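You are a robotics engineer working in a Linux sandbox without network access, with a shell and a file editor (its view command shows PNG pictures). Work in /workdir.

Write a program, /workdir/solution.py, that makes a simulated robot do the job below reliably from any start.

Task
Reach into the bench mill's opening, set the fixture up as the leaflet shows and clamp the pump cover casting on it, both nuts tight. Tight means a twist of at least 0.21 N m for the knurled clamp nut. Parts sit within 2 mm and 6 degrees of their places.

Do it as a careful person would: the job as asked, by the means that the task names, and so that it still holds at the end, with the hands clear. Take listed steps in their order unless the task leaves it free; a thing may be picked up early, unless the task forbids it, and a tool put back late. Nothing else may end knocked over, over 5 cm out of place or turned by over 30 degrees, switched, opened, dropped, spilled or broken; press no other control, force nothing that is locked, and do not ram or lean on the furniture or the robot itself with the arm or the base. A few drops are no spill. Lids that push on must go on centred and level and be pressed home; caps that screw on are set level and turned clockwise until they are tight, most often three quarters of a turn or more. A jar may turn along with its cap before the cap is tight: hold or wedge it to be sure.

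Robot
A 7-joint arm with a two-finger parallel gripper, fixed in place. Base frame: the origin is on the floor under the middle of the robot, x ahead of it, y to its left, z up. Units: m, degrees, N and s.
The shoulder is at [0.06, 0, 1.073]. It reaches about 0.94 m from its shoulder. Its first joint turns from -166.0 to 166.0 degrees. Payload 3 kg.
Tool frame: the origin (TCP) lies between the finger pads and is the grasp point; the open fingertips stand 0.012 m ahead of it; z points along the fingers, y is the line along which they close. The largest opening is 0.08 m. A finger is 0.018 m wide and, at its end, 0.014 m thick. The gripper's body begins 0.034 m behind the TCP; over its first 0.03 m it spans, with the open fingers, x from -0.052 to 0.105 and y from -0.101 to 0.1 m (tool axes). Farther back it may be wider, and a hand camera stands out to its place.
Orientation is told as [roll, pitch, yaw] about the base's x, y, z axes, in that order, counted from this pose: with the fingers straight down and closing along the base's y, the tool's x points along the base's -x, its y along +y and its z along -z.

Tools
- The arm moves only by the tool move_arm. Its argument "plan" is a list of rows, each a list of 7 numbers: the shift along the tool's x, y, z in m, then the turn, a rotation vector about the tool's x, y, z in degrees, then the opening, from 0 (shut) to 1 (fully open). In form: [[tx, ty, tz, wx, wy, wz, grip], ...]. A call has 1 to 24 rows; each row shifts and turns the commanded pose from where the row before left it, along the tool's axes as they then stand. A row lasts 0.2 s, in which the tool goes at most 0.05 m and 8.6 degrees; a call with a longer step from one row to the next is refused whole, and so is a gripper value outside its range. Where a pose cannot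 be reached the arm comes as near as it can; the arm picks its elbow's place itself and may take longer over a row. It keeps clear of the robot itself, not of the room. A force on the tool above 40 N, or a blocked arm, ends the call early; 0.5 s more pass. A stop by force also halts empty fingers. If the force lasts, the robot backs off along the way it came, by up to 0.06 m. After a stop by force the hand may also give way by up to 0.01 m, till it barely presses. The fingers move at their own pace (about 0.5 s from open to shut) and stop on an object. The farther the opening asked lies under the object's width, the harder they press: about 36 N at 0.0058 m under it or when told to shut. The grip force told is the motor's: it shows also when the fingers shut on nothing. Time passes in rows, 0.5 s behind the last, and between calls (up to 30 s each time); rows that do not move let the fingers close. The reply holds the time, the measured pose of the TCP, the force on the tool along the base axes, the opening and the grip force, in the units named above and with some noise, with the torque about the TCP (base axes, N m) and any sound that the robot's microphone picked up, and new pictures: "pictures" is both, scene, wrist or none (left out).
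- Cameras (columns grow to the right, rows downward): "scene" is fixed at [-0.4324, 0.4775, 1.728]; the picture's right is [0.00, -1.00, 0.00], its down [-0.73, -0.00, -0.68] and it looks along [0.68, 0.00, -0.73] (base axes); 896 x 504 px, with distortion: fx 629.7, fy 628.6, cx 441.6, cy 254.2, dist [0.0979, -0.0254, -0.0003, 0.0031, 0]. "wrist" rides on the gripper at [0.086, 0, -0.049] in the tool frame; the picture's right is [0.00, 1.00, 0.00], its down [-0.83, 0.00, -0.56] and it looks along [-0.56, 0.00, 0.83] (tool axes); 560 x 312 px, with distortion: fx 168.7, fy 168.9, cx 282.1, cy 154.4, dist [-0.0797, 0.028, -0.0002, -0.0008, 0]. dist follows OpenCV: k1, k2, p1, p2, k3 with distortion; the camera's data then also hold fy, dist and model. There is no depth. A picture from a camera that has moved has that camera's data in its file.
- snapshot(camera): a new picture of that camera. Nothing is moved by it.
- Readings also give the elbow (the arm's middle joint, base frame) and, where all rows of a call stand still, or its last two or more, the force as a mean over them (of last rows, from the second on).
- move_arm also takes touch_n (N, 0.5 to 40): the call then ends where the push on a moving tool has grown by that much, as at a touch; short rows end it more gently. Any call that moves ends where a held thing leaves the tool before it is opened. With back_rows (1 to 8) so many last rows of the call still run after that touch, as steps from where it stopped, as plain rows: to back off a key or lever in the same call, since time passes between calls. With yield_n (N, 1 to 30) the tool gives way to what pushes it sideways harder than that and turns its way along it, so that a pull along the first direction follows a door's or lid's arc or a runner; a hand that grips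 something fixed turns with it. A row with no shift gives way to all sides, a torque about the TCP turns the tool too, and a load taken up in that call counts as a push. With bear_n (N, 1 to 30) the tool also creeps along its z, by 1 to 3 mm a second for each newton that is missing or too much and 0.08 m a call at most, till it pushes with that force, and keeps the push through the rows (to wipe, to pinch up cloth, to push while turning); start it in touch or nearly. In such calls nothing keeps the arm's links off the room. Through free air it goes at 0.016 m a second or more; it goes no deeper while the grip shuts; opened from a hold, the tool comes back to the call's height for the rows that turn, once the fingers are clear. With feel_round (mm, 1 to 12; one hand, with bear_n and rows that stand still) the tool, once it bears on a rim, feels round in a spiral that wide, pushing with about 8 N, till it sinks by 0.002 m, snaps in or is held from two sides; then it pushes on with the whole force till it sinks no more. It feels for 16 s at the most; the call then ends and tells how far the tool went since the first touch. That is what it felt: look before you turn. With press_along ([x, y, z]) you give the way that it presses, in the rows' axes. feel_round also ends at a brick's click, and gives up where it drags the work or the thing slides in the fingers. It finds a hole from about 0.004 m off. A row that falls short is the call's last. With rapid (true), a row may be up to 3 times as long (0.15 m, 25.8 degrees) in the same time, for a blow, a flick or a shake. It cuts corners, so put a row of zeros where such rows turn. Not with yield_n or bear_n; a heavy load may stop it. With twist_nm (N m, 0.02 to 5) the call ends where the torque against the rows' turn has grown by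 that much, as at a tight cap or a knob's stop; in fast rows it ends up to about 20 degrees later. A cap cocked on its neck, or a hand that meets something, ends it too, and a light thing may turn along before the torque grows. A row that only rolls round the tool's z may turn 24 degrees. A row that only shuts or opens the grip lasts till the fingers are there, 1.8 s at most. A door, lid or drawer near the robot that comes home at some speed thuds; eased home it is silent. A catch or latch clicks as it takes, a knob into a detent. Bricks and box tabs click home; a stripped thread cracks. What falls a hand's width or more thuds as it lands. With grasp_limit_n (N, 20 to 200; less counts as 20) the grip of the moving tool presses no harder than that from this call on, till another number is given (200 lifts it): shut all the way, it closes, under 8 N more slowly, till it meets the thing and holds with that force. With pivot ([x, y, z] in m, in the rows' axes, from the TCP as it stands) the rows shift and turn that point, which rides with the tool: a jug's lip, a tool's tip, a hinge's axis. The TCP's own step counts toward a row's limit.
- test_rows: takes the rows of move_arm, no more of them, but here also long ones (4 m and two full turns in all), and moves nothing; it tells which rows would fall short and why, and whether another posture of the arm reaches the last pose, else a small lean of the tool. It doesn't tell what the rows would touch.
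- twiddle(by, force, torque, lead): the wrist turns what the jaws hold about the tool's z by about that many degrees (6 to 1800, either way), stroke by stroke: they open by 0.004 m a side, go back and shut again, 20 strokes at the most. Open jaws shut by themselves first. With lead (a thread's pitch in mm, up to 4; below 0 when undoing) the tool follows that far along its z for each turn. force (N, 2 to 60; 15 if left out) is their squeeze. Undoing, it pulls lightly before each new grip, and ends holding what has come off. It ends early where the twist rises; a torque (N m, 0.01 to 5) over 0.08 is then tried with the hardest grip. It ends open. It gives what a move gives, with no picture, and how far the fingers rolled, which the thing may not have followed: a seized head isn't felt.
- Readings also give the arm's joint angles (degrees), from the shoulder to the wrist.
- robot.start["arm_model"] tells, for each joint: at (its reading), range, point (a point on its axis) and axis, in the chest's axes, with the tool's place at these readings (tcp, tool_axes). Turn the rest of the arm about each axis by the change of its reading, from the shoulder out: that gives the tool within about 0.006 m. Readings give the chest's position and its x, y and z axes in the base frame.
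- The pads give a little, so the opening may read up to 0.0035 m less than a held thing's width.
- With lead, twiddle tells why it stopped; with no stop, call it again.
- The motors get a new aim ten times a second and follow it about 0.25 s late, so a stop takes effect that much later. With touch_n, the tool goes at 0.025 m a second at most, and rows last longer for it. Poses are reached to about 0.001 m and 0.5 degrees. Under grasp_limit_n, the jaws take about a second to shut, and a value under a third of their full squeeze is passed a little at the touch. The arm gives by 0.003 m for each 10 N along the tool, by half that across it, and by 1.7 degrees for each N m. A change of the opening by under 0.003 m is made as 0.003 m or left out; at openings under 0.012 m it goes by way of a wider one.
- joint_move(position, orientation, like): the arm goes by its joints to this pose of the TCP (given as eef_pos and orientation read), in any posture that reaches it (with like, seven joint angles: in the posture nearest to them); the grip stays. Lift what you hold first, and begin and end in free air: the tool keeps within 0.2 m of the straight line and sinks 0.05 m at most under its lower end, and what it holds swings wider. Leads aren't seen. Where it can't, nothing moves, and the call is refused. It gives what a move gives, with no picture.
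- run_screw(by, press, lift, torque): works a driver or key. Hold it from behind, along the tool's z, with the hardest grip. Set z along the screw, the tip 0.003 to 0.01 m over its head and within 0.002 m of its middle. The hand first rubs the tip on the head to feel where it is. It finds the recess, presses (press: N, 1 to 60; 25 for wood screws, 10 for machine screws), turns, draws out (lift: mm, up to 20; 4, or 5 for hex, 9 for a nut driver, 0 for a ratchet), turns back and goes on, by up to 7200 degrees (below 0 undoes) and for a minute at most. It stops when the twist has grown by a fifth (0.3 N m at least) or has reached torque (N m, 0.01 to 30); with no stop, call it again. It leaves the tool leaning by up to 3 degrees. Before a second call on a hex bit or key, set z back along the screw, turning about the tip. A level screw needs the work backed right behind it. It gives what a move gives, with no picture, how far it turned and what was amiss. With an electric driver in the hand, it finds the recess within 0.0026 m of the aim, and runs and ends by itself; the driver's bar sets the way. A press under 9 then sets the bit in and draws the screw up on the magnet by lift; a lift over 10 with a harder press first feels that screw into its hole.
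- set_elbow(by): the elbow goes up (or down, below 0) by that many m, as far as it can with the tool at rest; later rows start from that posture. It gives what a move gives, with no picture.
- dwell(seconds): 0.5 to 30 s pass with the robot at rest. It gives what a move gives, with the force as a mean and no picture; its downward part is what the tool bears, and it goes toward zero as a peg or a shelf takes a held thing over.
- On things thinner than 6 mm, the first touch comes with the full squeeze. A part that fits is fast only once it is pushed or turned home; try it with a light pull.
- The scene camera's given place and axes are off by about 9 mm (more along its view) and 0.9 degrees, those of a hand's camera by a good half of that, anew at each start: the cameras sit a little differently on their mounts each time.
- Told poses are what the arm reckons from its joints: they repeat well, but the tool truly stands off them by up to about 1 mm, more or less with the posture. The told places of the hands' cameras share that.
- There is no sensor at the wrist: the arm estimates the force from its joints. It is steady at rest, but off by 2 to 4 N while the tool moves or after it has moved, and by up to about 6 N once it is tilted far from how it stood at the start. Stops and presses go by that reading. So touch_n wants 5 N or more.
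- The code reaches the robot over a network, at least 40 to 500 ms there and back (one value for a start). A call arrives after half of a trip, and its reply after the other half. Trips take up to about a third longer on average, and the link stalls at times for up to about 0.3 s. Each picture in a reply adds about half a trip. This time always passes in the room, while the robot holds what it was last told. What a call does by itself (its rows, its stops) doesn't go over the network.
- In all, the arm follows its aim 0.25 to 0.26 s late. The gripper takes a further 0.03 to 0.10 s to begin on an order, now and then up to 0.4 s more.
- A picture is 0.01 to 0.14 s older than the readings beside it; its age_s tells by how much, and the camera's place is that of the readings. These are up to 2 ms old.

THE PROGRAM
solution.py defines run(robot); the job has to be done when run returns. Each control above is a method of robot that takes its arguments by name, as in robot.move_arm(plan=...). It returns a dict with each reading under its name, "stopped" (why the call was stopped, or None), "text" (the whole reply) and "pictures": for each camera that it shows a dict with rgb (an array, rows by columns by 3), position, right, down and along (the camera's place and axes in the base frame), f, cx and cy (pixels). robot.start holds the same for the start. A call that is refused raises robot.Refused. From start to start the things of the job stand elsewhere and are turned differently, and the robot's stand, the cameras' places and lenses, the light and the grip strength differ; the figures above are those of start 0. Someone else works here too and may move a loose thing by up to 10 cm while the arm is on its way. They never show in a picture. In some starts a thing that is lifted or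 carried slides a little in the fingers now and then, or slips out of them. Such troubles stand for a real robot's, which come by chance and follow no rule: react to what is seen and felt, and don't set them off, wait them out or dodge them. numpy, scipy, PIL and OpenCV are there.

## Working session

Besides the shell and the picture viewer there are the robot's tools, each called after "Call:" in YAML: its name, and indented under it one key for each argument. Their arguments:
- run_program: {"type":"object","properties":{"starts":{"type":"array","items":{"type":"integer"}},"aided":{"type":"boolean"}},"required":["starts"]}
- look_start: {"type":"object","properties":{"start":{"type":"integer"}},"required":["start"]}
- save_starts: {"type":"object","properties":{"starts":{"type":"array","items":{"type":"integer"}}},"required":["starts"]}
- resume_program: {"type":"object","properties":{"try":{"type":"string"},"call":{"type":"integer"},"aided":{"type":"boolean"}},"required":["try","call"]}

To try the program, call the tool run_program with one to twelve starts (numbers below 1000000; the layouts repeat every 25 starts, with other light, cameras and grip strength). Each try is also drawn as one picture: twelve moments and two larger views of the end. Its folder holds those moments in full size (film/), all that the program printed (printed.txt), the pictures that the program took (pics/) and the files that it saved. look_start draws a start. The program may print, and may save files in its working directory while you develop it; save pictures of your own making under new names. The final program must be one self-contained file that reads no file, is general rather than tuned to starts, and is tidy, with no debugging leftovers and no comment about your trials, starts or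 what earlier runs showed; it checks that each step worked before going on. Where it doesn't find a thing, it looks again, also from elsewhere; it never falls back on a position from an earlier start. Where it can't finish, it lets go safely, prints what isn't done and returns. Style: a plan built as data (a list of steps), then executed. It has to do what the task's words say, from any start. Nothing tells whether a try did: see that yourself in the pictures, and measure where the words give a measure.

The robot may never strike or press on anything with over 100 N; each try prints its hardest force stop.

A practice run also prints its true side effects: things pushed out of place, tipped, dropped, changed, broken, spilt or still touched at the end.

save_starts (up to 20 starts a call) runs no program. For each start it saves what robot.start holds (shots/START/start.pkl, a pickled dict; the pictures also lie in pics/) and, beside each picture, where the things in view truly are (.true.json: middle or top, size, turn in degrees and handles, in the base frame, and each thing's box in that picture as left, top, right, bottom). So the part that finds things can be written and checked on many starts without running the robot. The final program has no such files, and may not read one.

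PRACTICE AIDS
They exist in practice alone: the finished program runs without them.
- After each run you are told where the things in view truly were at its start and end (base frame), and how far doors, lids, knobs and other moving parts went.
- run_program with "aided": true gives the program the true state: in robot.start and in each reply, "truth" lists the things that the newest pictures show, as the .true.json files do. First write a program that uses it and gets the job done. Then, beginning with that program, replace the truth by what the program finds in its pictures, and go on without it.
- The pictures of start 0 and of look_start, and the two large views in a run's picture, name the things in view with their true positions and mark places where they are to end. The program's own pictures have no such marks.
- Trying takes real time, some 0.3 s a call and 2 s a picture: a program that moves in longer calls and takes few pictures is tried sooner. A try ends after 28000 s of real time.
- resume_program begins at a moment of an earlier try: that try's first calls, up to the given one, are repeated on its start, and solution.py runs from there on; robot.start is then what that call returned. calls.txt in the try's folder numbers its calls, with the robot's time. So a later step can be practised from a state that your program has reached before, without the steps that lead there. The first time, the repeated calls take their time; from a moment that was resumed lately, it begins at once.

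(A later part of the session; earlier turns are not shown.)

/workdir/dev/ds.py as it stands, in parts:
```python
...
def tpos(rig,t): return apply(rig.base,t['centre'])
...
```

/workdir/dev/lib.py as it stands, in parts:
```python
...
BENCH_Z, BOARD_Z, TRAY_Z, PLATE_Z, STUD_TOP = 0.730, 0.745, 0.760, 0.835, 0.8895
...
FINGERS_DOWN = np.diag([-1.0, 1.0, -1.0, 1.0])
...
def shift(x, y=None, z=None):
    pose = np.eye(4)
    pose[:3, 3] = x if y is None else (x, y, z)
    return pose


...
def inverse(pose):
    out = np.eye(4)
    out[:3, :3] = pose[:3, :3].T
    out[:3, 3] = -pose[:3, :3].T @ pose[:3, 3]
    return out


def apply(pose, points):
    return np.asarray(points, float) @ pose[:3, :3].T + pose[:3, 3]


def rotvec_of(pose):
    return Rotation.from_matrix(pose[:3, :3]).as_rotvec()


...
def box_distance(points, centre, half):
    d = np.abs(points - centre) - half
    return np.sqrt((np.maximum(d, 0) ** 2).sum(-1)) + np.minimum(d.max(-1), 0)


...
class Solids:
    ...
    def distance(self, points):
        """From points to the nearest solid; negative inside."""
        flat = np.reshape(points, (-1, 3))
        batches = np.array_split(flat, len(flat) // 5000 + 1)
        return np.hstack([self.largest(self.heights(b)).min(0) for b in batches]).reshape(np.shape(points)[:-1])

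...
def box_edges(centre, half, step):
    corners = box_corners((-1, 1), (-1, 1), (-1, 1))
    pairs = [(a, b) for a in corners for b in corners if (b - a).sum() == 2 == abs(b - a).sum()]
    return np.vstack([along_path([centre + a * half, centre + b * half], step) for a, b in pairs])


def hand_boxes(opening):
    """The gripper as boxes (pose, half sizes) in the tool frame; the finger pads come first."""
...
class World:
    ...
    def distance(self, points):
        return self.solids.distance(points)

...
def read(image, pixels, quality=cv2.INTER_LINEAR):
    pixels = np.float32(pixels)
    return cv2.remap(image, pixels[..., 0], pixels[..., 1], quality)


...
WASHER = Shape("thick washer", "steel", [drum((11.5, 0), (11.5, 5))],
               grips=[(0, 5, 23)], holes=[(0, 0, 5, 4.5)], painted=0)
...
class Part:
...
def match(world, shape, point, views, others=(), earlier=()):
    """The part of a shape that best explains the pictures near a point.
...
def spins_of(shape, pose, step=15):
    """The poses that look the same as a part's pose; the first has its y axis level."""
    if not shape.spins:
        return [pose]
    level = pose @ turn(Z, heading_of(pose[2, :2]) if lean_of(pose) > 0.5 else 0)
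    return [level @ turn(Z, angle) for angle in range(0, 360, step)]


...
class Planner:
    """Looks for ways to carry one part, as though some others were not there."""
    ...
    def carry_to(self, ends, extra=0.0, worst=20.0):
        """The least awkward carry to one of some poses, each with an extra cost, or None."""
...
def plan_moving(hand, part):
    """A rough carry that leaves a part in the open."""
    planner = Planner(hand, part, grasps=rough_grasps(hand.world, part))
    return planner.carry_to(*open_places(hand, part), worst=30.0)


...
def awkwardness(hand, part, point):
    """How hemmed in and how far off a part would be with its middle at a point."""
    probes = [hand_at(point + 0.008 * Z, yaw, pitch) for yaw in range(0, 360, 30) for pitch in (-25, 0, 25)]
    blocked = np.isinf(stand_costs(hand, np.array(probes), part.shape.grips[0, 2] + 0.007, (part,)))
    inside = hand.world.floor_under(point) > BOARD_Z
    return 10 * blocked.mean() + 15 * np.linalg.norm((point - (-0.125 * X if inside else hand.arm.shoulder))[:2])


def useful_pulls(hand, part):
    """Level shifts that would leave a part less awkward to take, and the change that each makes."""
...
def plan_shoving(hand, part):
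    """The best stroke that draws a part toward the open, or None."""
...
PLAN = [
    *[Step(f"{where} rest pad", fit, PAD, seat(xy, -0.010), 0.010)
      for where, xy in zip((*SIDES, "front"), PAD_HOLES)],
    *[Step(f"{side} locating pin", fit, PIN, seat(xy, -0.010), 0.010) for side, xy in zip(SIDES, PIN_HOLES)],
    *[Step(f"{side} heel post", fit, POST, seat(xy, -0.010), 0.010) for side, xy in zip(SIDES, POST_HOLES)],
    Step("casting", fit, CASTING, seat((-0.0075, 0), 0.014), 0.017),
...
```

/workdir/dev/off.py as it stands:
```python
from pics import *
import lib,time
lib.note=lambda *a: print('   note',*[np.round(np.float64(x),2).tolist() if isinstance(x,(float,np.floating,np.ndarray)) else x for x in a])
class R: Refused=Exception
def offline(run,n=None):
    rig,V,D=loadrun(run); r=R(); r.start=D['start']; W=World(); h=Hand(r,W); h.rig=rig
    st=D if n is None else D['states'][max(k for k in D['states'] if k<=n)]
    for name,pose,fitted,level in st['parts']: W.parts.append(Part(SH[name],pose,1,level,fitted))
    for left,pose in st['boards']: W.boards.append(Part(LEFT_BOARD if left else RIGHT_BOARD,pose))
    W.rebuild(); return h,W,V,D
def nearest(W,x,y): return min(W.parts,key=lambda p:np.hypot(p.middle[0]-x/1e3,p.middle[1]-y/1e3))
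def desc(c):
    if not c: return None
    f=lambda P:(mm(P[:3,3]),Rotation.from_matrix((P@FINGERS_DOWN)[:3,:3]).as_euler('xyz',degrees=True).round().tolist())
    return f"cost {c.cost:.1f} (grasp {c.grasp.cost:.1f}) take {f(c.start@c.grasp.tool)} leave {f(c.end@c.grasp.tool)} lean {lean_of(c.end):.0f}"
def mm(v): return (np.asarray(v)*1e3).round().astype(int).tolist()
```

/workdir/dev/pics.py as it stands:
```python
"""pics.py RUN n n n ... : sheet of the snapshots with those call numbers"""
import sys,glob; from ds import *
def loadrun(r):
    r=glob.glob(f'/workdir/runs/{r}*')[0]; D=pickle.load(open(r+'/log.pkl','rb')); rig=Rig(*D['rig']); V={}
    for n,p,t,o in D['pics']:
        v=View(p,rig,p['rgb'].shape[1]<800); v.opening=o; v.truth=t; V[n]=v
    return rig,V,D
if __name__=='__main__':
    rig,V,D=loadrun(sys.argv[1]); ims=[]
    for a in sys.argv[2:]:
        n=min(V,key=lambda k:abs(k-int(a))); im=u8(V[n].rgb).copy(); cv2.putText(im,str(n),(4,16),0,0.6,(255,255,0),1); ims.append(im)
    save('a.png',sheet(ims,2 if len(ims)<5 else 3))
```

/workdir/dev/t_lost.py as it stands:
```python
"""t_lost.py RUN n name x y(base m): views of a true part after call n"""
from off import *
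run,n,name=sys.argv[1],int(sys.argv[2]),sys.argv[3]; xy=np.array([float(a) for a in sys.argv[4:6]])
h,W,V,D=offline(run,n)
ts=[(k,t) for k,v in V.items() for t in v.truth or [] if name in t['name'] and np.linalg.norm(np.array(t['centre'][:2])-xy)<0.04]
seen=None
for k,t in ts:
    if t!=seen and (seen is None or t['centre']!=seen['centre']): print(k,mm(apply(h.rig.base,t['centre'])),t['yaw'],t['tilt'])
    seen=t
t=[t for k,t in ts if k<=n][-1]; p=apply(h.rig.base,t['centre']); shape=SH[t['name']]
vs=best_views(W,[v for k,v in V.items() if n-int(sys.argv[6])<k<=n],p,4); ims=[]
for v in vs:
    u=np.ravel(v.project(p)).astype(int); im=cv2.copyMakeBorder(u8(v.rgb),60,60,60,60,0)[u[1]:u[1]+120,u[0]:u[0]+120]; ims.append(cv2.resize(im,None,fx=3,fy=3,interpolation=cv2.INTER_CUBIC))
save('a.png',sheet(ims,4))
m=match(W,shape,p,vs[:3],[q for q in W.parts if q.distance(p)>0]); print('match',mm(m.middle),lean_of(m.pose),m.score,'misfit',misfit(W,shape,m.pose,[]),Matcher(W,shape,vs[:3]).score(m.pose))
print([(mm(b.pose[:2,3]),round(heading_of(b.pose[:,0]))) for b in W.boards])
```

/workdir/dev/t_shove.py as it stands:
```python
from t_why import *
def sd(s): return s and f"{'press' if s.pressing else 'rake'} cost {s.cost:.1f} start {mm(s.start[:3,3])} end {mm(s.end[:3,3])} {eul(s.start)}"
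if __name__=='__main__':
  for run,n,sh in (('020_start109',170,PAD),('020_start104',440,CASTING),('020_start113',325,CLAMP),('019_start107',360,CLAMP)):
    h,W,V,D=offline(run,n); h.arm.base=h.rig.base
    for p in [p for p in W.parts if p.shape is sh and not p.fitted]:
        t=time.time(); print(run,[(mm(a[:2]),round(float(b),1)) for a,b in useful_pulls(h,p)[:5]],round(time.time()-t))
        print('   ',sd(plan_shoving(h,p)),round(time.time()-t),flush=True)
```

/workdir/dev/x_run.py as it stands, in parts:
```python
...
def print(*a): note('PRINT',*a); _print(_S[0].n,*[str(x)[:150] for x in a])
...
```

View /workdir/v/a.png

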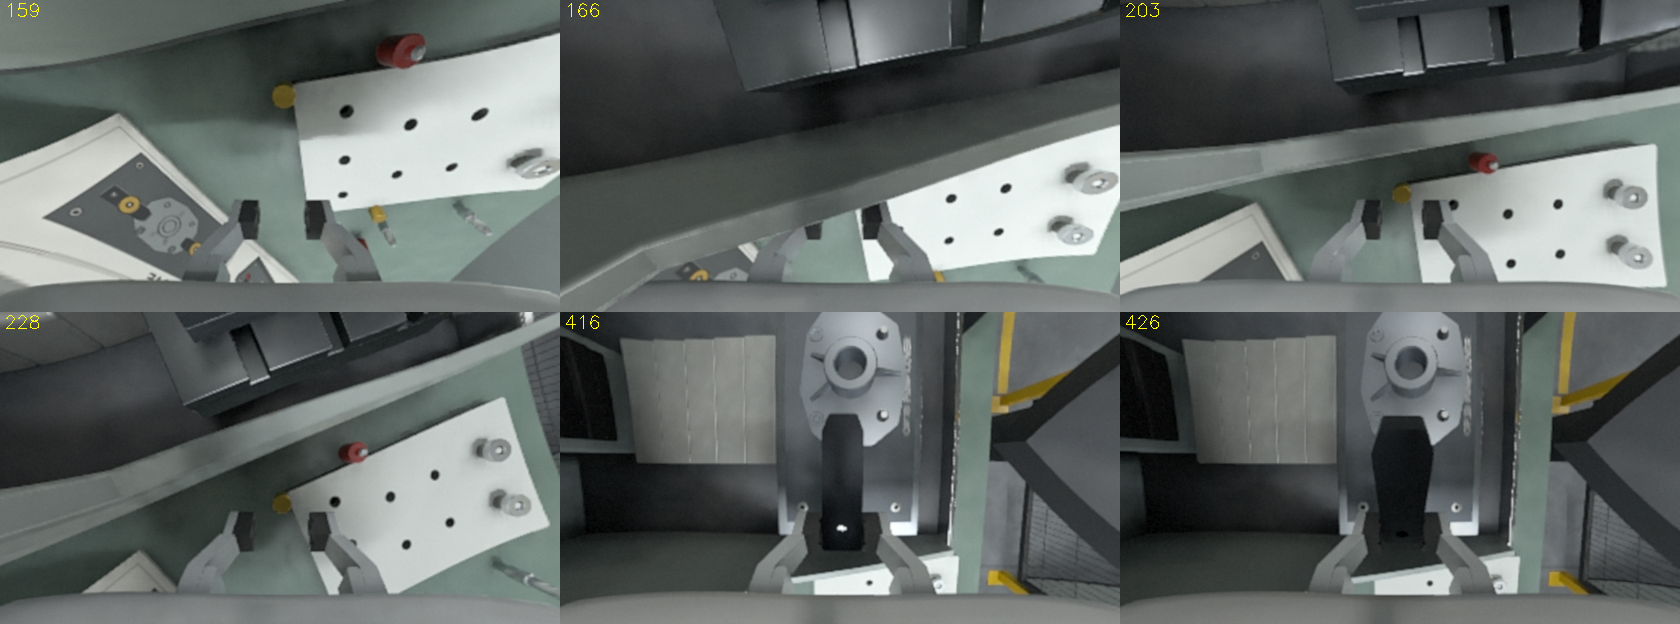

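```bash
cd /workdir/dev; python t_lost.py 022_start122 330 clamp 0.498 -0.244 330 | tail -2; cp ../v/a.png ../v/b.png; python t_lost.py 022_start122 330 clamp 0.597 -0.323 330 | tail -2;  python - <<'E'
import cv2,numpy as np
a=np.vstack([cv2.imread('/workdir/v/b.png'),cv2.imread('/workdir/v/a.png')]); a=np.uint8(255*(a/255.)**0.5); cv2.imwrite('/workdir/v/a.png',a)
E
grep -h -A12 "# hold strap" ../runs/02[12]*/calls.log | grep -E "feel_round|touch_n': 6|hold strap|# seat" | sed -e "s/'press_along': \[[^]]*\], //" | cut -c1-150 | head -70
```

```text
match [-178, -234, 751] 4.037779582203575 0.5546674807624645 misfit 0.00016939640045166016 0.5546674807624645
[([-78, 320], 0), ([-143, -315], 1)]
match [-79, -313, 751] 0.0 0.7227720937574088 misfit 0.0 0.7227720937574088
[([-78, 320], 0), ([-143, -315], 1)]
   # hold strap clamp 0.2 0.3 -0.74 -0.08
303 move_arm {'plan': 24, 'touch_n': 6} t=583 p=[-0.1, 86.5, 871.0] o=[0.1, -0.3, -90.0] F=[-1.8, 1.7, -0.3] M=[-0.05, -0.42, -0.02] gap=23.8 
   # seat strap clamp 0.36 0.88 0.04
   # hold strap clamp 0.35 0.35 -0.32 -0.1
343 move_arm {'plan': 24, 'touch_n': 6} t=693 p=[0.6, -87.2, 871.3] o=[-0.1, 0.0, 90.0] F=[-0.9, 1.3, 2.6] M=[0.06, -0.03, 0.03] gap=23.8 
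   # seat strap clamp 0.5 0.95 0.11
   # hold strap clamp 0.15 0.32 -1.02 0.44
417 move_arm {'plan': 24, 'touch_n': 6} t=792 p=[0.2, 86.9, 871.5] o=[-0.2, 0.1, -89.7] F=[-0.2, -1.8, -1.8] M=[0.33, 0.03, 0.13] gap=24.0 
   # seat strap clamp 0.45 1.0 0.09
   # hold strap clamp 0.35 0.35 0.16 -0.3
458 move_arm {'plan': 24, 'touch_n': 6} t=882 p=[-0.4, -86.9, 871.7] o=[0.0, 0.0, -90.1] F=[-1.4, -2.6, -0.9] M=[0.43, -0.06, 0.07] gap=24.0 
   # seat strap clamp 0.48 0.46 0.27
   # hold strap clamp 0.32 0.51 1.26 0.32
269 move_arm {'plan': 24, 'touch_n': 6} t=542 p=[0.2, 86.4, 873.0] o=[0.0, 0.0, 89.8] F=[-0.3, 1.7, 3.1] M=[-0.14, 0.13, 0.29] gap=24.1 
   # seat strap clamp 0.54 0.33 0.21
   # hold strap clamp 0.3 0.34 -0.57 0.12
300 move_arm {'plan': 24, 'touch_n': 6} t=610 p=[0.3, -72.4, 871.3] o=[-0.1, 0.2, 90.0] F=[0.4, 0.7, 1.4] M=[0.23, -0.03, 0.36] gap=23.7 
   # seat strap clamp 0.56 0.83 0.24
   # hold strap clamp 0.29 0.33 -0.57 0.02
268 move_arm {'plan': 24, 'touch_n': 6} t=511 p=[0.7, 86.5, 873.9] o=[0.1, 0.1, -90.4] F=[1.6, 1.3, -0.6] M=[-0.07, 0.23, 0.09] gap=24.1 
   # seat strap clamp 0.47 0.84 0.13
   # hold strap clamp 0.34 0.35 -0.11 0.11
292 move_arm {'plan': 24, 'touch_n': 6} t=554 p=[0.4, -86.8, 871.4] o=[0.1, 0.0, 90.2] F=[0.9, 0.4, 0.0] M=[-0.02, 0.15, -0.02] gap=23.8 
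   # seat strap clamp 0.48 0.69 0.19
   # hold strap clamp 0.17 0.18 -0.53 -0.14
320 move_arm {'plan': 24, 'touch_n': 6} t=561 p=[0.1, 86.6, 870.9] o=[0.0, 0.2, -89.6] F=[-0.5, -2.1, 0.2] M=[0.17, -0.04, 0.13] gap=24.0 
   # seat strap clamp 0.48 0.88 0.12
   # hold strap clamp 0.19 0.23 -0.74 -0.22
361 move_arm {'plan': 24, 'touch_n': 6} t=636 p=[0.3, -87.1, 871.3] o=[-0.4, 0.1, 89.7] F=[-0.2, -1.7, 0.5] M=[0.35, 0.03, 0.23] gap=24.0 STOP stopped
   # seat strap clamp 0.54 0.83 0.19
   # hold strap clamp 0.18 0.24 7.42 14.36
418 move_arm {'plan': 23, 'touch_n': 6} t=661 p=[0.4, 117.0, 900.7] o=[0.1, 30.0, 90.1] F=[0.3, 2.4, -2.8] M=[-0.27, 0.03, 0.35] gap=23.9 STOP stopped
419 move_arm {'bear_n': 10, 'plan': 2, 'feel_round': 3} t=665 p=[0.8, 116.1, 885.9] o=[-0.2, 35.5, 89.5] F=[-1.0, 1.8, 0.5] M=[0.02, -0.08, 0.28] gap=
420 move_arm {'bear_n': 10, 'plan': 2, 'feel_round': 3} t=679 p=[-0.2, 123.1, 878.6] o=[-0.1, 37.9, 88.7] F=[0.9, 1.3, -0.4] M=[0.06, 0.01, 0.24] gap=
421 move_arm {'bear_n': 10, 'plan': 2, 'feel_round': 3} t=696 p=[-0.2, 122.3, 878.9] o=[-0.7, 37.7, 91.1] F=[1.2, 3.3, 4.7] M=[0.11, -0.03, 0.32] gap=
   # hold strap clamp 0.04 0.22 -2.31 29.16
428 move_arm {'plan': 23, 'touch_n': 6} t=708 p=[0.6, 117.0, 885.2] o=[-0.1, 30.2, 90.0] F=[0.4, 2.0, 1.6] M=[0.11, -0.06, 0.07] gap=23.9 STOP stopped
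429 move_arm {'bear_n': 10, 'plan': 2, 'feel_round': 6} t=717 p=[1.4, 122.0, 878.7] o=[0.3, 32.0, 89.0] F=[-0.1, 0.2, -1.0] M=[0.14, -0.08, 0.29] gap=
   # seat strap clamp 0.07 2.6 1.98
   # hold strap clamp 0.16 0.35 -1.91 5.9
672 move_arm {'plan': 24, 'touch_n': 6} t=1082 p=[-0.0, 113.8, 904.1] o=[-0.4, 20.3, 89.9] F=[0.5, 1.6, -3.0] M=[0.08, -0.11, 0.06] gap=23.9 STOP stop
673 move_arm {'bear_n': 10, 'plan': 2, 'feel_round': 3} t=1086 p=[0.3, 114.0, 886.7] o=[-0.2, 25.7, 89.8] F=[0.4, 2.5, -1.4] M=[-0.13, 0.06, 0.03] gap
674 move_arm {'bear_n': 10, 'plan': 2, 'feel_round': 3} t=1096 p=[-0.3, 120.7, 879.7] o=[-0.4, 27.3, 89.8] F=[0.3, 1.3, -2.5] M=[0.08, -0.04, -0.05] g
675 move_arm {'bear_n': 10, 'plan': 2, 'feel_round': 3} t=1113 p=[-1.3, 122.0, 879.3] o=[-0.4, 27.7, 91.2] F=[-1.6, 1.2, 6.8] M=[0.01, -0.27, 0.17] ga
   # hold strap clamp 0.07 0.17 -2.36 24.76
681 move_arm {'plan': 24, 'touch_n': 6} t=1123 p=[0.6, 114.1, 885.8] o=[-0.1, 19.9, 89.9] F=[1.2, 3.7, 1.2] M=[-0.15, -0.02, 0.12] gap=23.9 STOP stopp
682 move_arm {'bear_n': 10, 'plan': 2, 'feel_round': 6} t=1132 p=[1.1, 120.4, 879.6] o=[0.3, 22.1, 89.8] F=[-0.1, 0.4, 0.8] M=[0.23, -0.17, 0.29] gap=
683 move_arm {'bear_n': 10, 'plan': 2, 'feel_round': 6} t=1150 p=[5.9, 133.4, 868.3] o=[0.8, 22.7, 90.7] F=[0.1, 3.1, 0.4] M=[0.13, -0.09, 0.09] gap=2
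   # seat strap clamp 0.08 1.19 3.21
   # hold strap clamp 0.24 0.27 5.09 -8.79
993 move_arm {'plan': 23, 'touch_n': 6} t=1702 p=[0.6, 86.7, 871.0] o=[-0.0, 0.1, 90.0] F=[0.6, 2.0, 0.7] M=[-0.21, -0.04, 0.5] gap=23.9 
   # seat strap clamp 0.54 0.85 0.08
   # hold strap clamp 0.57 0.62 -0.31 -0.07
279 move_arm {'plan': 24, 'touch_n': 6} t=443 p=[0.8, 87.3, 872.0] o=[0.1, 0.2, 90.1] F=[0.5, 0.1, -0.4] M=[0.01, 0.33, 0.09] gap=23.9 STOP stopped in
   # seat strap clamp 0.6 0.75 0.06
   # hold strap clamp 0.18 0.26 0.39 -0.83
302 move_arm {'plan': 24, 'touch_n': 6} t=477 p=[0.5, -60.7, 874.2] o=[-0.1, -10.0, 89.7] F=[-1.2, 1.6, 1.4] M=[-0.13, -0.03, 0.01] gap=23.9 
   # seat strap clamp 0.53 0.84 0.52
   # hold strap clamp 0.29 0.44 -1.19 1.15
521 move_arm {'plan': 24, 'touch_n': 6} t=863 p=[0.4, 87.5, 871.5] o=[-0.2, 0.2, 90.0] F=[0.1, -3.4, -3.6] M=[0.32, 0.06, 0.11] gap=23.9 
   # seat strap clamp 0.41 1.6 0.39
   # hold strap clamp 0.19 0.28 -1.74 -1.95
550 move_arm {'plan': 24, 'touch_n': 6} t=916 p=[0.6, -102.2, 876.1] o=[0.1, -19.9, 90.2] F=[0.6, -0.5, -4.6] M=[0.06, 0.13, 0.22] gap=23.9 STOP stopp
   # seat strap clamp 0.5 0.61 0.13
   # hold strap clamp 0.28 0.6 2.78 0.69
450 move_arm {'plan': 23, 'touch_n': 6} t=834 p=[0.6, 86.5, 874.9] o=[-0.1, -0.2, 90.2] F=[-2.0, -0.3, -0.3] M=[0.2, -0.32, 0.04] gap=23.8 STOP stoppe
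   # seat strap clamp 0.46 0.73 0.65
   # hold strap clamp 0.44 0.43 0.19 0.12
525 move_arm {'plan': 24, 'touch_n': 6} t=950 p=[0.5, -87.1, 870.9] o=[-0.1, -0.1, 89.8] F=[-0.4, -1.3, 0.6] M=[0.18, -0.16, 0.1] gap=23.8 STOP stoppe
   # seat strap clamp 0.57 0.27 0.15
```

View /workdir/v/a.png

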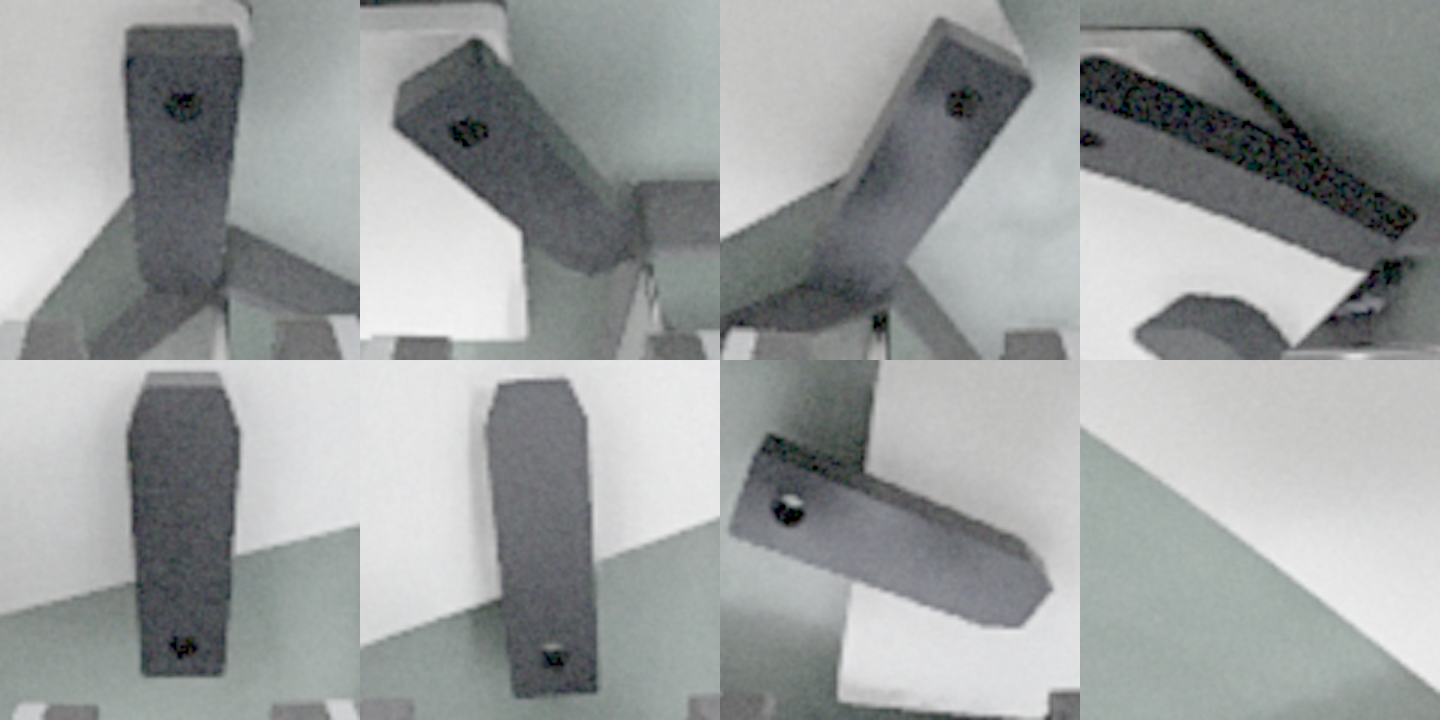

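```bash
cd /workdir/dev; cat > t_touch.py <<'E'
from off import *
import re
names=['pad+','pad-','k1+','k2+','k1-','k2-','body1','body2','body3','conn','flange','bracket','cam']
for r in sorted(sum((glob.glob(f'/workdir/runs/{a}*') for a in sys.argv[1:]),[])):
    run=r.split('/')[-1]; h=None
    for l in open(r+'/calls.log'):
        m=re.match(r"(\d+) move_arm \{'plan': \d+, 'touch_n': (7|8|10|15)\} t=\d+ p=(\[.*?\]) o=(\[.*?\]) .* gap=(\S+) (STOP)?",l)
        if not m: continue
        p,o=np.array(eval(m[3]))/1e3,eval(m[4])
        if not m[6] and not(0.2<abs(p[1])<0.3 and p[2]<0.78 and p[0]>-0.1): continue
        if h is None: h,W,V,D=offline(run)
        P=shift(p); P[:3,:3]=Rotation.from_euler('xyz',o,degrees=True).as_matrix(); P=P@FINGERS_DOWN
        best=[]
        for (pose,half),nm in zip(hand_boxes(float(m[5])/1e3),names):
            pts=apply(P@pose,box_edges(0,half,0.002)); d=W.distance(pts); k=d.argmin()
            q=apply(inverse(P@pose),W.rims); e=box_distance(q,0,half); j=e.argmin()
            best.append((min(d[k],e[j]),nm,pts[k] if d[k]<e[j] else W.rims[j]))
        best.sort(key=lambda b:b[0]); wall=[b for b in best if b[2][2]>0.79][0]
        if m[6] or wall[0]<0.006: print(run[-12:],m[1],'STOP' if m[6] else '    ',mm(p),np.round(o).astype(int).tolist(),'%.1f %s %s'%(best[0][0]*1e3,best[0][1],mm(best[0][2])),'| wall %.1f %s %s tool %s'%(wall[0]*1e3,wall[1],mm(wall[2]),mm(apply(inverse(P),wall[2]))))
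E
python t_touch.py 019 020 021 022
```

```text
019_start100 335      [-92, -280, 759] [0, 0, -66] 2.0 pad+ [-60, -275, 747] | wall 3.7 body3 [-9, -209, 839] tool [32, 104, -80]
019_start102 116      [-29, 224, 756] [0, 20, 92] 5.6 pad+ [-57, 211, 748] | wall 5.7 cam [-43, 147, 841] tool [101, 16, -53]
019_start102 400 STOP [-229, -64, 756] [0, 17, 1] 4.7 conn [-162, -81, 794] | wall 4.7 conn [-162, -81, 794] tool [-53, -18, -55]
019_start102 581 STOP [-225, 163, 748] [-11, 0, 80] 0.4 pad+ [-255, 159, 730] | wall 4.9 body1 [-161, 173, 795] tool [-21, -69, -34]
019_start102 759      [-96, -253, 765] [0, 0, -106] -2.6 cam [-76, -146, 835] | wall -2.6 cam [-76, -146, 835] tool [109, -10, -69]
019_start103 308 STOP [-172, 83, 797] [0, -5, -9] 0.5 pad+ [-157, 108, 785] | wall 12.6 k1+ [-170, 117, 802] tool [3, 34, -6]
019_start103 309 STOP [-172, 83, 789] [0, -5, -12] 0.3 pad+ [-157, 107, 778] | wall 5.7 k1+ [-162, 115, 796] tool [-5, 33, -6]
019_start103 322 STOP [-171, 83, 785] [0, -5, 8] 0.7 pad- [-158, 57, 774] | wall 1.8 k1- [-159, 51, 792] tool [-9, -34, -6]
019_start103 323 STOP [-171, 82, 785] [0, -5, 8] 0.7 pad- [-158, 57, 774] | wall 1.7 k1- [-159, 50, 792] tool [-9, -34, -6]
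019_start103 391      [-84, -263, 759] [0, 0, 88] 1.9 pad+ [-99, -253, 747] | wall 3.9 conn [-100, -209, 820] tool [-53, 18, -61]
019_start107 139      [-16, 225, 746] [0, 25, 93] 1.0 pad+ [-44, 226, 731] | wall 3.4 bracket [-8, 207, 842] tool [57, -7, -80]
019_start107 225      [-65, 236, 769] [0, 10, 92] 3.5 cam [-46, 146, 839] | wall 3.5 cam [-46, 146, 839] tool [101, -16, -53]
019_start107 330      [-76, -264, 758] [0, 0, 100] 0.5 pad+ [-105, -260, 746] | wall 3.7 conn [-68, -209, 827] tool [-53, -18, -69]
020_start104 64 STOP [-228, 375, 798] [0, 15, 137] 39.4 pad+ [-235, 376, 784] | wall 56.4 k1+ [-245, 373, 801] tool [-11, 13, -6]
020_start104 178      [3, 226, 755] [0, 20, 88] 3.7 bracket [10, 209, 847] | wall 3.7 bracket [10, 209, 847] tool [48, -7, -80]
020_start104 253 STOP [-224, 169, 748] [11, 0, -21] 0.1 pad- [-243, 144, 730] | wall 13.9 conn [-171, 159, 794] tool [-53, 18, -44]
020_start105 161 STOP [-256, 143, 749] [-16, -24, 18] -2.3 pad+ [-263, 166, 728] | wall 60.8 conn [-261, 172, 791] tool [-20, 18, -43]
020_start105 174 STOP [-256, 142, 750] [-16, -24, 17] -2.4 pad+ [-263, 166, 728] | wall 61.1 conn [-261, 171, 791] tool [-20, 18, -43]
020_start105 187 STOP [-256, 142, 749] [-16, -24, 17] -2.6 pad+ [-263, 166, 727] | wall 61.0 conn [-262, 171, 791] tool [-20, 18, -44]
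020_start105 200 STOP [-256, 143, 750] [-17, -24, 17] -2.4 pad+ [-263, 167, 728] | wall 61.1 conn [-262, 172, 791] tool [-20, 18, -44]
020_start105 261 STOP [-255, 142, 750] [-17, -24, 18] -2.1 pad+ [-263, 165, 728] | wall 61.0 conn [-261, 171, 791] tool [-20, 18, -44]
020_start110 259      [-38, 234, 769] [0, 10, 94] 4.4 cam [-15, 145, 839] | wall 4.4 cam [-15, 145, 839] tool [101, -16, -53]
020_start110 314      [69, 230, 763] [0, 25, 97] 2.8 bracket [79, 207, 862] | wall 2.8 bracket [79, 207, 862] tool [63, -7, -80]
020_start110 349      [82, -298, 758] [0, 40, -156] 3.4 body1 [36, -208, 798] | wall 3.4 body1 [36, -208, 798] tool [21, -101, -34]
021_start101 270 STOP [-203, -170, 748] [11, 0, -80] 0.4 pad- [-230, -183, 730] | wall 1.0 body1 [-158, -183, 791] tool [-21, 50, -34]
021_start101 318 STOP [-222, -353, 754] [22, 0, -90] 0.4 pad- [-248, -344, 730] | wall 53.4 cam [-253, -252, 798] tool [101, -12, -53]
021_start104 125      [3, 226, 756] [0, 20, 91] 4.3 bracket [10, 208, 848] | wall 4.3 bracket [10, 208, 848] tool [48, -7, -80]
021_start104 435      [-71, -242, 772] [5, 9, -90] 4.3 cam [-79, -150, 839] | wall 4.3 cam [-79, -150, 839] tool [101, -3, -53]
021_start109 118 STOP [60, 229, 758] [-3, 26, 90] 2.5 bracket [63, 208, 858] | wall 2.5 bracket [63, 208, 858] tool [63, -7, -80]
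021_start109 206      [60, 220, 760] [0, 25, 90] -0.7 bracket [67, 203, 856] | wall -0.7 bracket [67, 203, 856] tool [55, -7, -80]
022_start109 122      [57, 228, 759] [0, 26, 95] 2.5 bracket [66, 207, 859] | wall 2.5 bracket [66, 207, 859] tool [63, -7, -80]
022_start109 138      [-12, 230, 752] [0, 20, 90] 4.7 bracket [-5, 210, 844] | wall 4.7 bracket [-5, 210, 844] tool [52, -7, -80]
022_start109 155      [-88, 228, 751] [6, 20, 95] 1.6 pad- [-36, 235, 732] | wall 4.9 cam [-60, 151, 839] tool [104, -16, -58]
022_start116 168 STOP [54, 246, 764] [0, 15, 79] 3.4 cam [27, 192, 851] | wall 3.4 cam [27, 192, 851] tool [79, 16, -68]
022_start116 205 STOP [54, 249, 767] [3, 29, 82] 5.4 cam [65, 191, 862] | wall 5.4 cam [65, 191, 862] tool [95, -16, -58]
022_start116 216 STOP [56, 245, 768] [2, 14, 92] 3.2 bracket [66, 207, 860] | wall 3.2 bracket [66, 207, 860] tool [59, -7, -80]
022_start116 230 STOP [56, 253, 764] [6, 31, 70] 5.1 cam [65, 210, 861] | wall 5.1 cam [65, 210, 861] tool [82, -16, -66]
022_start116 244      [54, 250, 763] [0, 35, 103] 3.2 pad+ [41, 248, 748] | wall 3.9 cam [82, 203, 865] tool [101, -16, -53]
022_start116 349      [-22, 234, 762] [0, 15, 95] 3.7 pad- [0, 242, 749] | wall 4.7 cam [-30, 148, 840] tool [101, 16, -53]
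022_start116 405      [5, -274, 772] [0, 30, -131] 2.3 body1 [-71, -207, 812] | wall 2.3 body1 [-71, -207, 812] tool [21, -101, -34]
022_start116 406      [6, -274, 747] [0, 30, -131] 2.0 pad+ [16, -285, 732] | wall 4.7 body2 [-75, -210, 808] tool [27, -104, -55]
022_start120 202      [76, 242, 767] [0, 20, 90] 2.6 bracket [83, 208, 865] | wall 2.6 bracket [83, 208, 865] tool [65, -7, -80]
022_start121 211      [5, 224, 760] [0, 25, 95] 3.3 pad+ [-22, 208, 753] | wall 5.8 body1 [-95, 211, 800] tool [21, 101, -34]
022_start121 239      [87, 287, 768] [0, 0, -61] 4.6 body3 [12, 209, 848] | wall 4.6 body3 [12, 209, 848] tool [-32, -104, -80]
022_start121 240      [87, 287, 743] [0, 0, -61] 0.6 pad+ [123, 297, 731] | wall 3.9 body3 [11, 209, 823] tool [-32, -104, -80]
022_start123 185      [-9, 235, 746] [0, 20, 94] 1.4 bracket [0, 205, 842] | wall 1.4 bracket [0, 205, 842] tool [61, -7, -80]
```

```bash
cd /workdir/dev; cat > t_cam.py <<'E'
from off import *
for r in sorted(sum((glob.glob(f'/workdir/runs/{a}*') for a in sys.argv[1:]),[])):
    run=r.split('/')[-1]; rig,V,D=loadrun(run)
    dz=[tpos(rig,t)[2]-t['centre'][2] for t in list(V.values())[3].truth]
    print(run,np.round(rig.told_mount[:3,3]*1e3,1),np.round((rig.mount-rig.told_mount)[:3,3]*1e3,1),'base z %.1f'%(rig.base[2,3]*1e3),np.round(np.degrees(rotvec_of(rig.base)),2))
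E
python t_cam.py 021 022; grep -E "^(167|168|205|216|230|244|245) " ../runs/022_start116/calls.log | cut -c1-330; python - <<'E'
import cv2,glob
fs=sorted(glob.glob('/workdir/runs/022_start116/film/*')); print(fs)
E
```

```text
021_start101 [ 86.9  -0.5 -49. ] [ 2.8 -4.5  8.9] base z 0.0 [  0.     0.   -45.04]
021_start104 [ 85.4  -0.5 -48.9] [ 1.3  4.  -2.2] base z 0.0 [ 0.    0.   -0.03]
021_start105 [ 86.    0.7 -48.8] [ 1.9  0.3 -6.6] base z 0.0 [ 0.    0.   -0.11]
021_start109 [ 86.9   0.3 -48.9] [-6.2 -2.7  5. ] base z 0.0 [  0.    0.  -45.3]
021_start112 [ 86.6  -0.5 -48.8] [ 1.  -5.2  1.7] base z 0.0 [  0.     0.   -45.18]
021_start113 [ 85.7   0.6 -49.2] [-4.2  3.6  4.4] base z 0.0 [0.   0.   0.22]
022_start109 [ 86.9   0.3 -48.9] [-6.2 -2.8  5.7] base z 0.0 [  0.     0.   -44.71]
022_start116 [ 86.6   0.6 -49. ] [ 1.1  0.3 -7.9] base z 0.0 [  0.     0.   -45.03]
022_start117 [ 86.6  -0.5 -49.2] [2.4 3.2 1. ] base z 0.0 [  0.     0.   -45.12]
022_start118 [ 85.9   0.5 -48.8] [ 2.7 -3.3 -1.3] base z 0.0 [  0.     0.   -44.96]
022_start119 [ 86.   -0.3 -48.9] [ 4.4  0.6 -6.2] base z 0.0 [  0.     0.   -44.92]
022_start120 [ 85.7   0.7 -48.9] [-2.4  3.6 -0.4] base z 0.0 [  0.   0. -45.]
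022_start121 [ 86.3  -0.5 -49. ] [-0.6  0.8  0.2] base z 0.0 [  0.     0.   -45.06]
022_start122 [ 85.9  -0.7 -49.1] [-2.6 -1.7 -2. ] base z 0.0 [ 0.    0.   -0.04]
022_start123 [ 85.5  -0.1 -49.1] [ 3.8 -2.3 -4.2] base z 0.0 [  0.     0.   -44.86]
022_start124 [ 86.3   0.6 -48.9] [-6.1  3.3 12.9] base z 0.0 [0.  0.  0.4]
167 move_arm {'plan': 1, 'touch_n': 8} t=256 p=[53.1, 245.5, 785.4] o=[0.1, 15.1, 78.8] F=[1.0, 1.8, 1.6] M=[0.03, -0.07, 0.31] gap=24.2 
168 move_arm {'plan': 9, 'touch_n': 7} t=258 p=[53.6, 245.8, 764.1] o=[0.1, 15.1, 78.8] F=[-1.0, 2.0, 1.4] M=[0.07, -0.14, 0.15] gap=24.2 STOP stopped in row 9: the force on the tool changed by as much as was asked; the commanded pose now lies on the row's line, as far along as the tool got
205 move_arm {'plan': 9, 'touch_n': 7} t=325 p=[54.3, 248.8, 766.6] o=[2.6, 28.7, 82.3] F=[1.1, -0.2, 0.1] M=[0.27, 0.25, 0.3] gap=25.3 STOP stopped in row 9: the force on the tool changed by as much as was asked; the commanded pose now lies on the row's line, as far along as the tool got
216 move_arm {'plan': 9, 'touch_n': 7} t=339 p=[55.5, 244.8, 767.9] o=[1.7, 14.2, 91.5] F=[0.6, 2.6, -0.4] M=[-0.09, -0.06, 0.26] gap=25.3 STOP stopped in row 9: the force on the tool changed by as much as was asked; the commanded pose now lies on the row's line, as far along as the tool got
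230 move_arm {'plan': 9, 'touch_n': 7} t=357 p=[56.5, 252.8, 764.1] o=[5.6, 31.0, 69.8] F=[-0.1, 1.3, 2.2] M=[0.15, 0.05, 0.08] gap=33.1 STOP stopped in row 9: the force on the tool changed by as much as was asked; the commanded pose now lies on the row's line, as far along as the tool got
244 move_arm {'plan': 9, 'touch_n': 7} t=375 p=[54.3, 250.3, 763.2] o=[0.2, 35.2, 103.2] F=[-1.3, 2.6, 2.9] M=[-0.01, -0.35, 0.18] gap=27.1 
245 move_arm {'plan': 1} t=376 p=[54.1, 250.2, 762.7] o=[0.2, 35.5, 103.2] F=[-2.3, 2.6, 3.8] M=[-0.0, -0.41, 0.2] gap=15.0 
['/workdir/runs/022_start116/film/00_0s.png', '/workdir/runs/022_start116/film/01_81s.png', '/workdir/runs/022_start116/film/02_153s.png', '/workdir/runs/022_start116/film/03_301s.png', '/workdir/runs/022_start116/film/04_462s.png', '/workdir/runs/022_start116/film/05_796s.png', '/workdir/runs/022_start116/film/06_988s.png', '/workdir/runs/022_start116/film/07_1356s.png', '/workdir/runs/022_start116/film/08_1679s.png', '/workdir/runs/022_start116/film/09_2305s.png', '/workdir/runs/022_start116/film/10_2693s.png', '/workdir/runs/022_start116/film/11_3096s.png']
```

```bash
cd /workdir/dev; cat > t_slip.py <<'E'
from off import *
import re
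for r in sorted(sum((glob.glob(f'/workdir/runs/{a}*') for a in sys.argv[1:]),[])):
    run=r.split('/')[-1]; L=open(r+'/calls.log').read().split('\n'); calls=[]; rig=None
    for l in L:
        m=re.match(r"(\d+) (\w+) (\{.*\}) t=(\d+) p=(\[.*?\]) o=(\[.*?\]) .* gap=(\S+) (STOP)?",l)
        if m: calls.append((int(m[1]),m[2],int(m[4]),np.array(eval(m[5])),float(m[7])))
        m=re.search(r'PRINT .*: the (.*) left the fingers',l)
        if m:
            if rig is None: rig,V,D=loadrun(run)
            k=len(calls)-2
            while abs(calls[k-1][4]-calls[k][4])<2.5: k-=1
            seq=calls[k:]; d=sum(np.linalg.norm(a[3]-b[3]) for a,b in zip(seq,seq[1:]))
            before=[tpos(rig,t) for n in V if n<seq[0][0] for t in V[n].truth or [] if t['name']==m[1]]
            land=[(tpos(rig,t),t['tilt']) for n in V if seq[-1][0]<n<seq[-1][0]+110 for t in V[n].truth or [] if t['name']==m[1] and tpos(rig,t)[2]<0.83+0.02*(abs(tpos(rig,t)[1])<.1) and min(np.linalg.norm(tpos(rig,t)-b) for b in before)>0.003]
            print(run[-12:],m[1].split()[-1],'from',seq[0][3].round().astype(int).tolist(),'lost at',seq[-1][3].round().astype(int).tolist(),'calls',len(seq)-1,'dist %.0f'%d,'t',seq[-1][2]-seq[0][2],'land',land and (mm(land[0][0]),land[0][1]))
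E
python t_slip.py 01[5-9] 02
```

```text
015_start106 part from [-206, -163, 749] lost at [-206, -163, 800] calls 2 dist 50 t 3 land []
019_start101 pad from [-184, 106, 758] lost at [-184, 106, 788] calls 1 dist 30 t 2 land ([0, 51, 837], 0)
019_start101 post from [-198, -94, 763] lost at [-101, -104, 909] calls 3 dist 207 t 6 land ([-125, -99, 769], 90)
019_start102 pin from [-216, 191, 754] lost at [-171, 160, 836] calls 3 dist 114 t 3 land ([-194, 146, 737], 90)
019_start102 clamp from [61, -390, 745] lost at [60, -390, 774] calls 1 dist 30 t 2 land ([58, -385, 736], 0)
020_start104 pad from [-228, 374, 757] lost at [-228, 375, 786] calls 1 dist 30 t 2 land ([-231, 374, 742], 0)
020_start104 pad from [-220, 273, 756] lost at [-218, 271, 849] calls 2 dist 93 t 4 land ([-228, 182, 738], 90)
020_start104 pad from [-227, 182, 748] lost at [-228, 182, 778] calls 1 dist 30 t 1 land ([-224, 170, 738], 90)
020_start104 pad from [-76, 318, 762] lost at [-76, 318, 791] calls 1 dist 30 t 1 land ([-76, 318, 753], 90)
020_start105 pad from [-213, 147, 754] lost at [-213, 147, 860] calls 3 dist 106 t 6 land ([-240, 142, 738], 90)
021_start104 pad from [-219, 273, 757] lost at [-219, 273, 786] calls 1 dist 29 t 2 land ([-227, 256, 738], 90)
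021_start104 post from [-119, 455, 762] lost at [-120, 454, 792] calls 1 dist 30 t 2 land ([-94, 473, 739], 90)
022_start118 casting from [91, -304, 759] lost at [26, -340, 859] calls 2 dist 133 t 4 land ([29, -342, 745], 0)
022_start119 pad from [-157, 452, 754] lost at [-82, 314, 842] calls 2 dist 198 t 5 land ([-87, 347, 753], 90)
022_start119 pad from [-201, 187, 754] lost at [-197, 190, 883] calls 2 dist 129 t 4 land ([-177, 201, 738], 90)
022_start119 clamp from [-214, -213, 745] lost at [-215, -214, 775] calls 1 dist 30 t 1 land []
022_start119 washer from [-170, 284, 766] lost at [-104, 128, 892] calls 3 dist 235 t 4 land ([-106, 133, 762], 0)
022_start123 casting from [94, -304, 756] lost at [94, -304, 785] calls 1 dist 29 t 2 land []
```

```bash
cd /workdir/dev; grep -E "# (stock|plan|tidy|PRINT)" ../runs/022_start119/calls.log | tail -12 | cut -c1-200; cat > t_w.py <<'E'
from t_shove import *
h,W,V,D=offline('022_start119',668); h.arm.base=h.rig.base
p=[q for q in W.parts if q.shape is WASHER and not q.fitted]; print([mm(q.middle) for q in p])
p=Part(WASHER,shift(-0.106,0.133,TRAY_Z),0.6,True); W.parts=[q for q in W.parts if q.fitted or q.shape is not WASHER]+[p]
print(awkwardness(h,p,p.middle),[(xy,round(awkwardness(h,p,np.r_[xy,0.7625]),1)) for xy in ((-.125,.087),(-.125,.06),(-.125,0),(-.115,.11))])
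print([(mm(a[:2]),round(float(b),1)) for a,b in useful_pulls(h,p)[:5]])
print(sd(plan_shoving(h,p)))
for y in (0,0.05,0.08,0.1):
  for x in (-0.135,-0.125,-0.116):
    p.pose=shift(x,y,TRAY_Z); print(x,y,desc(Planner(h,p).carry_to(spins_of(WASHER,PLAN[11].seat))),'|',desc(plan_moving(h,p)),flush=True)
E
python t_w.py; cat t_tray.py
```

```text
   # plan thick washer [175.99, 241.03, 732.5] 0.0 0.33 None
   # tidy None None None None None None
   # PRINT right washer: no way was found to take the thick washer
   # stock nut[-78, -450]/180/0.70 nut[-154, -420]/0/0.74 washer[176, 243]/0/0.36
   # plan thick washer [175.74, 243.89, 732.5] 0.0 0.36 None
   # tidy None None None None None None
   # PRINT right washer: no way was found to take the thick washer
   # stock nut[-78, -450]/180/0.68 nut[-154, -419]/0/0.73 washer[176, 243]/0/0.34
   # plan thick washer [175.25, 243.76, 732.5] 0.0 0.36 None
   # tidy None None None None None None
   # PRINT right washer: no way was found to take the thick washer
   # PRINT Stopped: no way was found to take the thick washer. Not done: right washer, left nut on its stud, right nut on its stud, left nut tight, right nut tight.
[[-106, 132, 762]]
12.015254326381662 [((-0.125, 0.087), np.float64(11.3)), ((-0.125, 0.06), np.float64(10.9)), ((-0.125, 0), np.float64(10.0)), ((-0.115, 0.11), np.float64(11.7))]
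[([-31, -74], -1.1)]
None
-0.135 0 cost 2.4 (grasp 0.0) take ([-135, 0, 772], [0.0, 0.0, 0.0]) leave ([0, -86, 882], [0.0, 0.0, 90.0]) lean 0 | cost 11.0 (grasp 2.0) take ([-135, 0, 773], [0.0, 0.0, 0.0]) leave ([-140, -270, 758], [0.0, 0.0, 45.0]) lean 0
-0.125 0 None | cost 11.8 (grasp 2.7) take ([-127, 0, 775], [0.0, -17.0, 0.0]) leave ([-141, -271, 760], [-0.0, -17.0, 45.0]) lean 0
-0.116 0 None | cost 12.4 (grasp 2.7) take ([-118, 0, 775], [0.0, -17.0, 0.0]) leave ([-141, -271, 760], [-0.0, -17.0, 45.0]) lean 0
-0.135 0.05 cost 2.4 (grasp 0.0) take ([-135, 50, 772], [0.0, 0.0, 0.0]) leave ([0, -86, 882], [0.0, 0.0, 90.0]) lean 0 | cost 7.3 (grasp 2.0) take ([-135, 50, 773], [0.0, 0.0, 0.0]) leave ([-20, 320, 758], [0.0, 0.0, 0.0]) lean 0
-0.125 0.05 None | cost 8.0 (grasp 2.7) take ([-127, 50, 775], [0.0, -17.0, 0.0]) leave ([-22, 320, 760], [0.0, -17.0, 0.0]) lean 0
-0.116 0.05 None | cost 8.6 (grasp 2.7) take ([-118, 50, 775], [0.0, -17.0, 0.0]) leave ([18, 320, 760], [0.0, -17.0, 0.0]) lean 0
-0.135 0.08 cost 2.4 (grasp 0.0) take ([-135, 80, 772], [0.0, 0.0, 0.0]) leave ([0, -86, 882], [0.0, 0.0, 90.0]) lean 0 | cost 7.2 (grasp 2.0) take ([-135, 80, 773], [0.0, 0.0, 0.0]) leave ([-20, 320, 758], [0.0, 0.0, 0.0]) lean 0
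-0.125 0.08 None | cost 7.9 (grasp 2.7) take ([-127, 80, 775], [0.0, -17.0, 0.0]) leave ([-22, 320, 760], [0.0, -17.0, 0.0]) lean 0
-0.116 0.08 None | cost 8.5 (grasp 2.7) take ([-118, 80, 775], [0.0, -17.0, 0.0]) leave ([-22, 320, 760], [0.0, -17.0, 0.0]) lean 0
-0.135 0.1 None | None
-0.125 0.1 None | cost 13.6 (grasp 2.7) take ([-127, 100, 775], [-0.0, -17.0, 10.0]) leave ([-22, 321, 760], [0.0, -17.0, -35.0]) lean 0
-0.116 0.1 None | None
from off import *
import sys
h,W,V,D=offline(sys.argv[1],410 if '101' in sys.argv[1] else 250)
rng=np.random.default_rng(1); N=int(sys.argv[2])
for i in range(N):
    shape=[POST,PIN,PAD,NUT,WASHER,CLAMP][i%6]
    while True:
        tilt={NUT:rng.choice([0,180,46]),WASHER:0,CLAMP:0}.get(shape,90); yaw=rng.uniform(0,180)
        pt=(rng.uniform(-0.15,-0.095),rng.uniform(-0.19,0.19),0.77)
        pose=set_on(shape,posed(shape,pt,yaw,tilt),TRAY_Z)
        if W.distance(apply(shift(0,0,0.003)@pose,shape.points)).min()>0.0005: break
    p=Part(shape,pose,1,True); W.parts.append(p); t=time.time()
    c=plan_tidying(Planner(h,p),True); c2=None if c else plan_moving(h,p)
    print(shape.name[-5:],mm(p.middle[:2]),int(yaw),tilt,'exact' if c else 'rough' if c2 else 'NONE',(desc(c or c2) or '')[:75],f'{time.time()-t:.0f}s',flush=True)
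    W.parts.remove(p)
```

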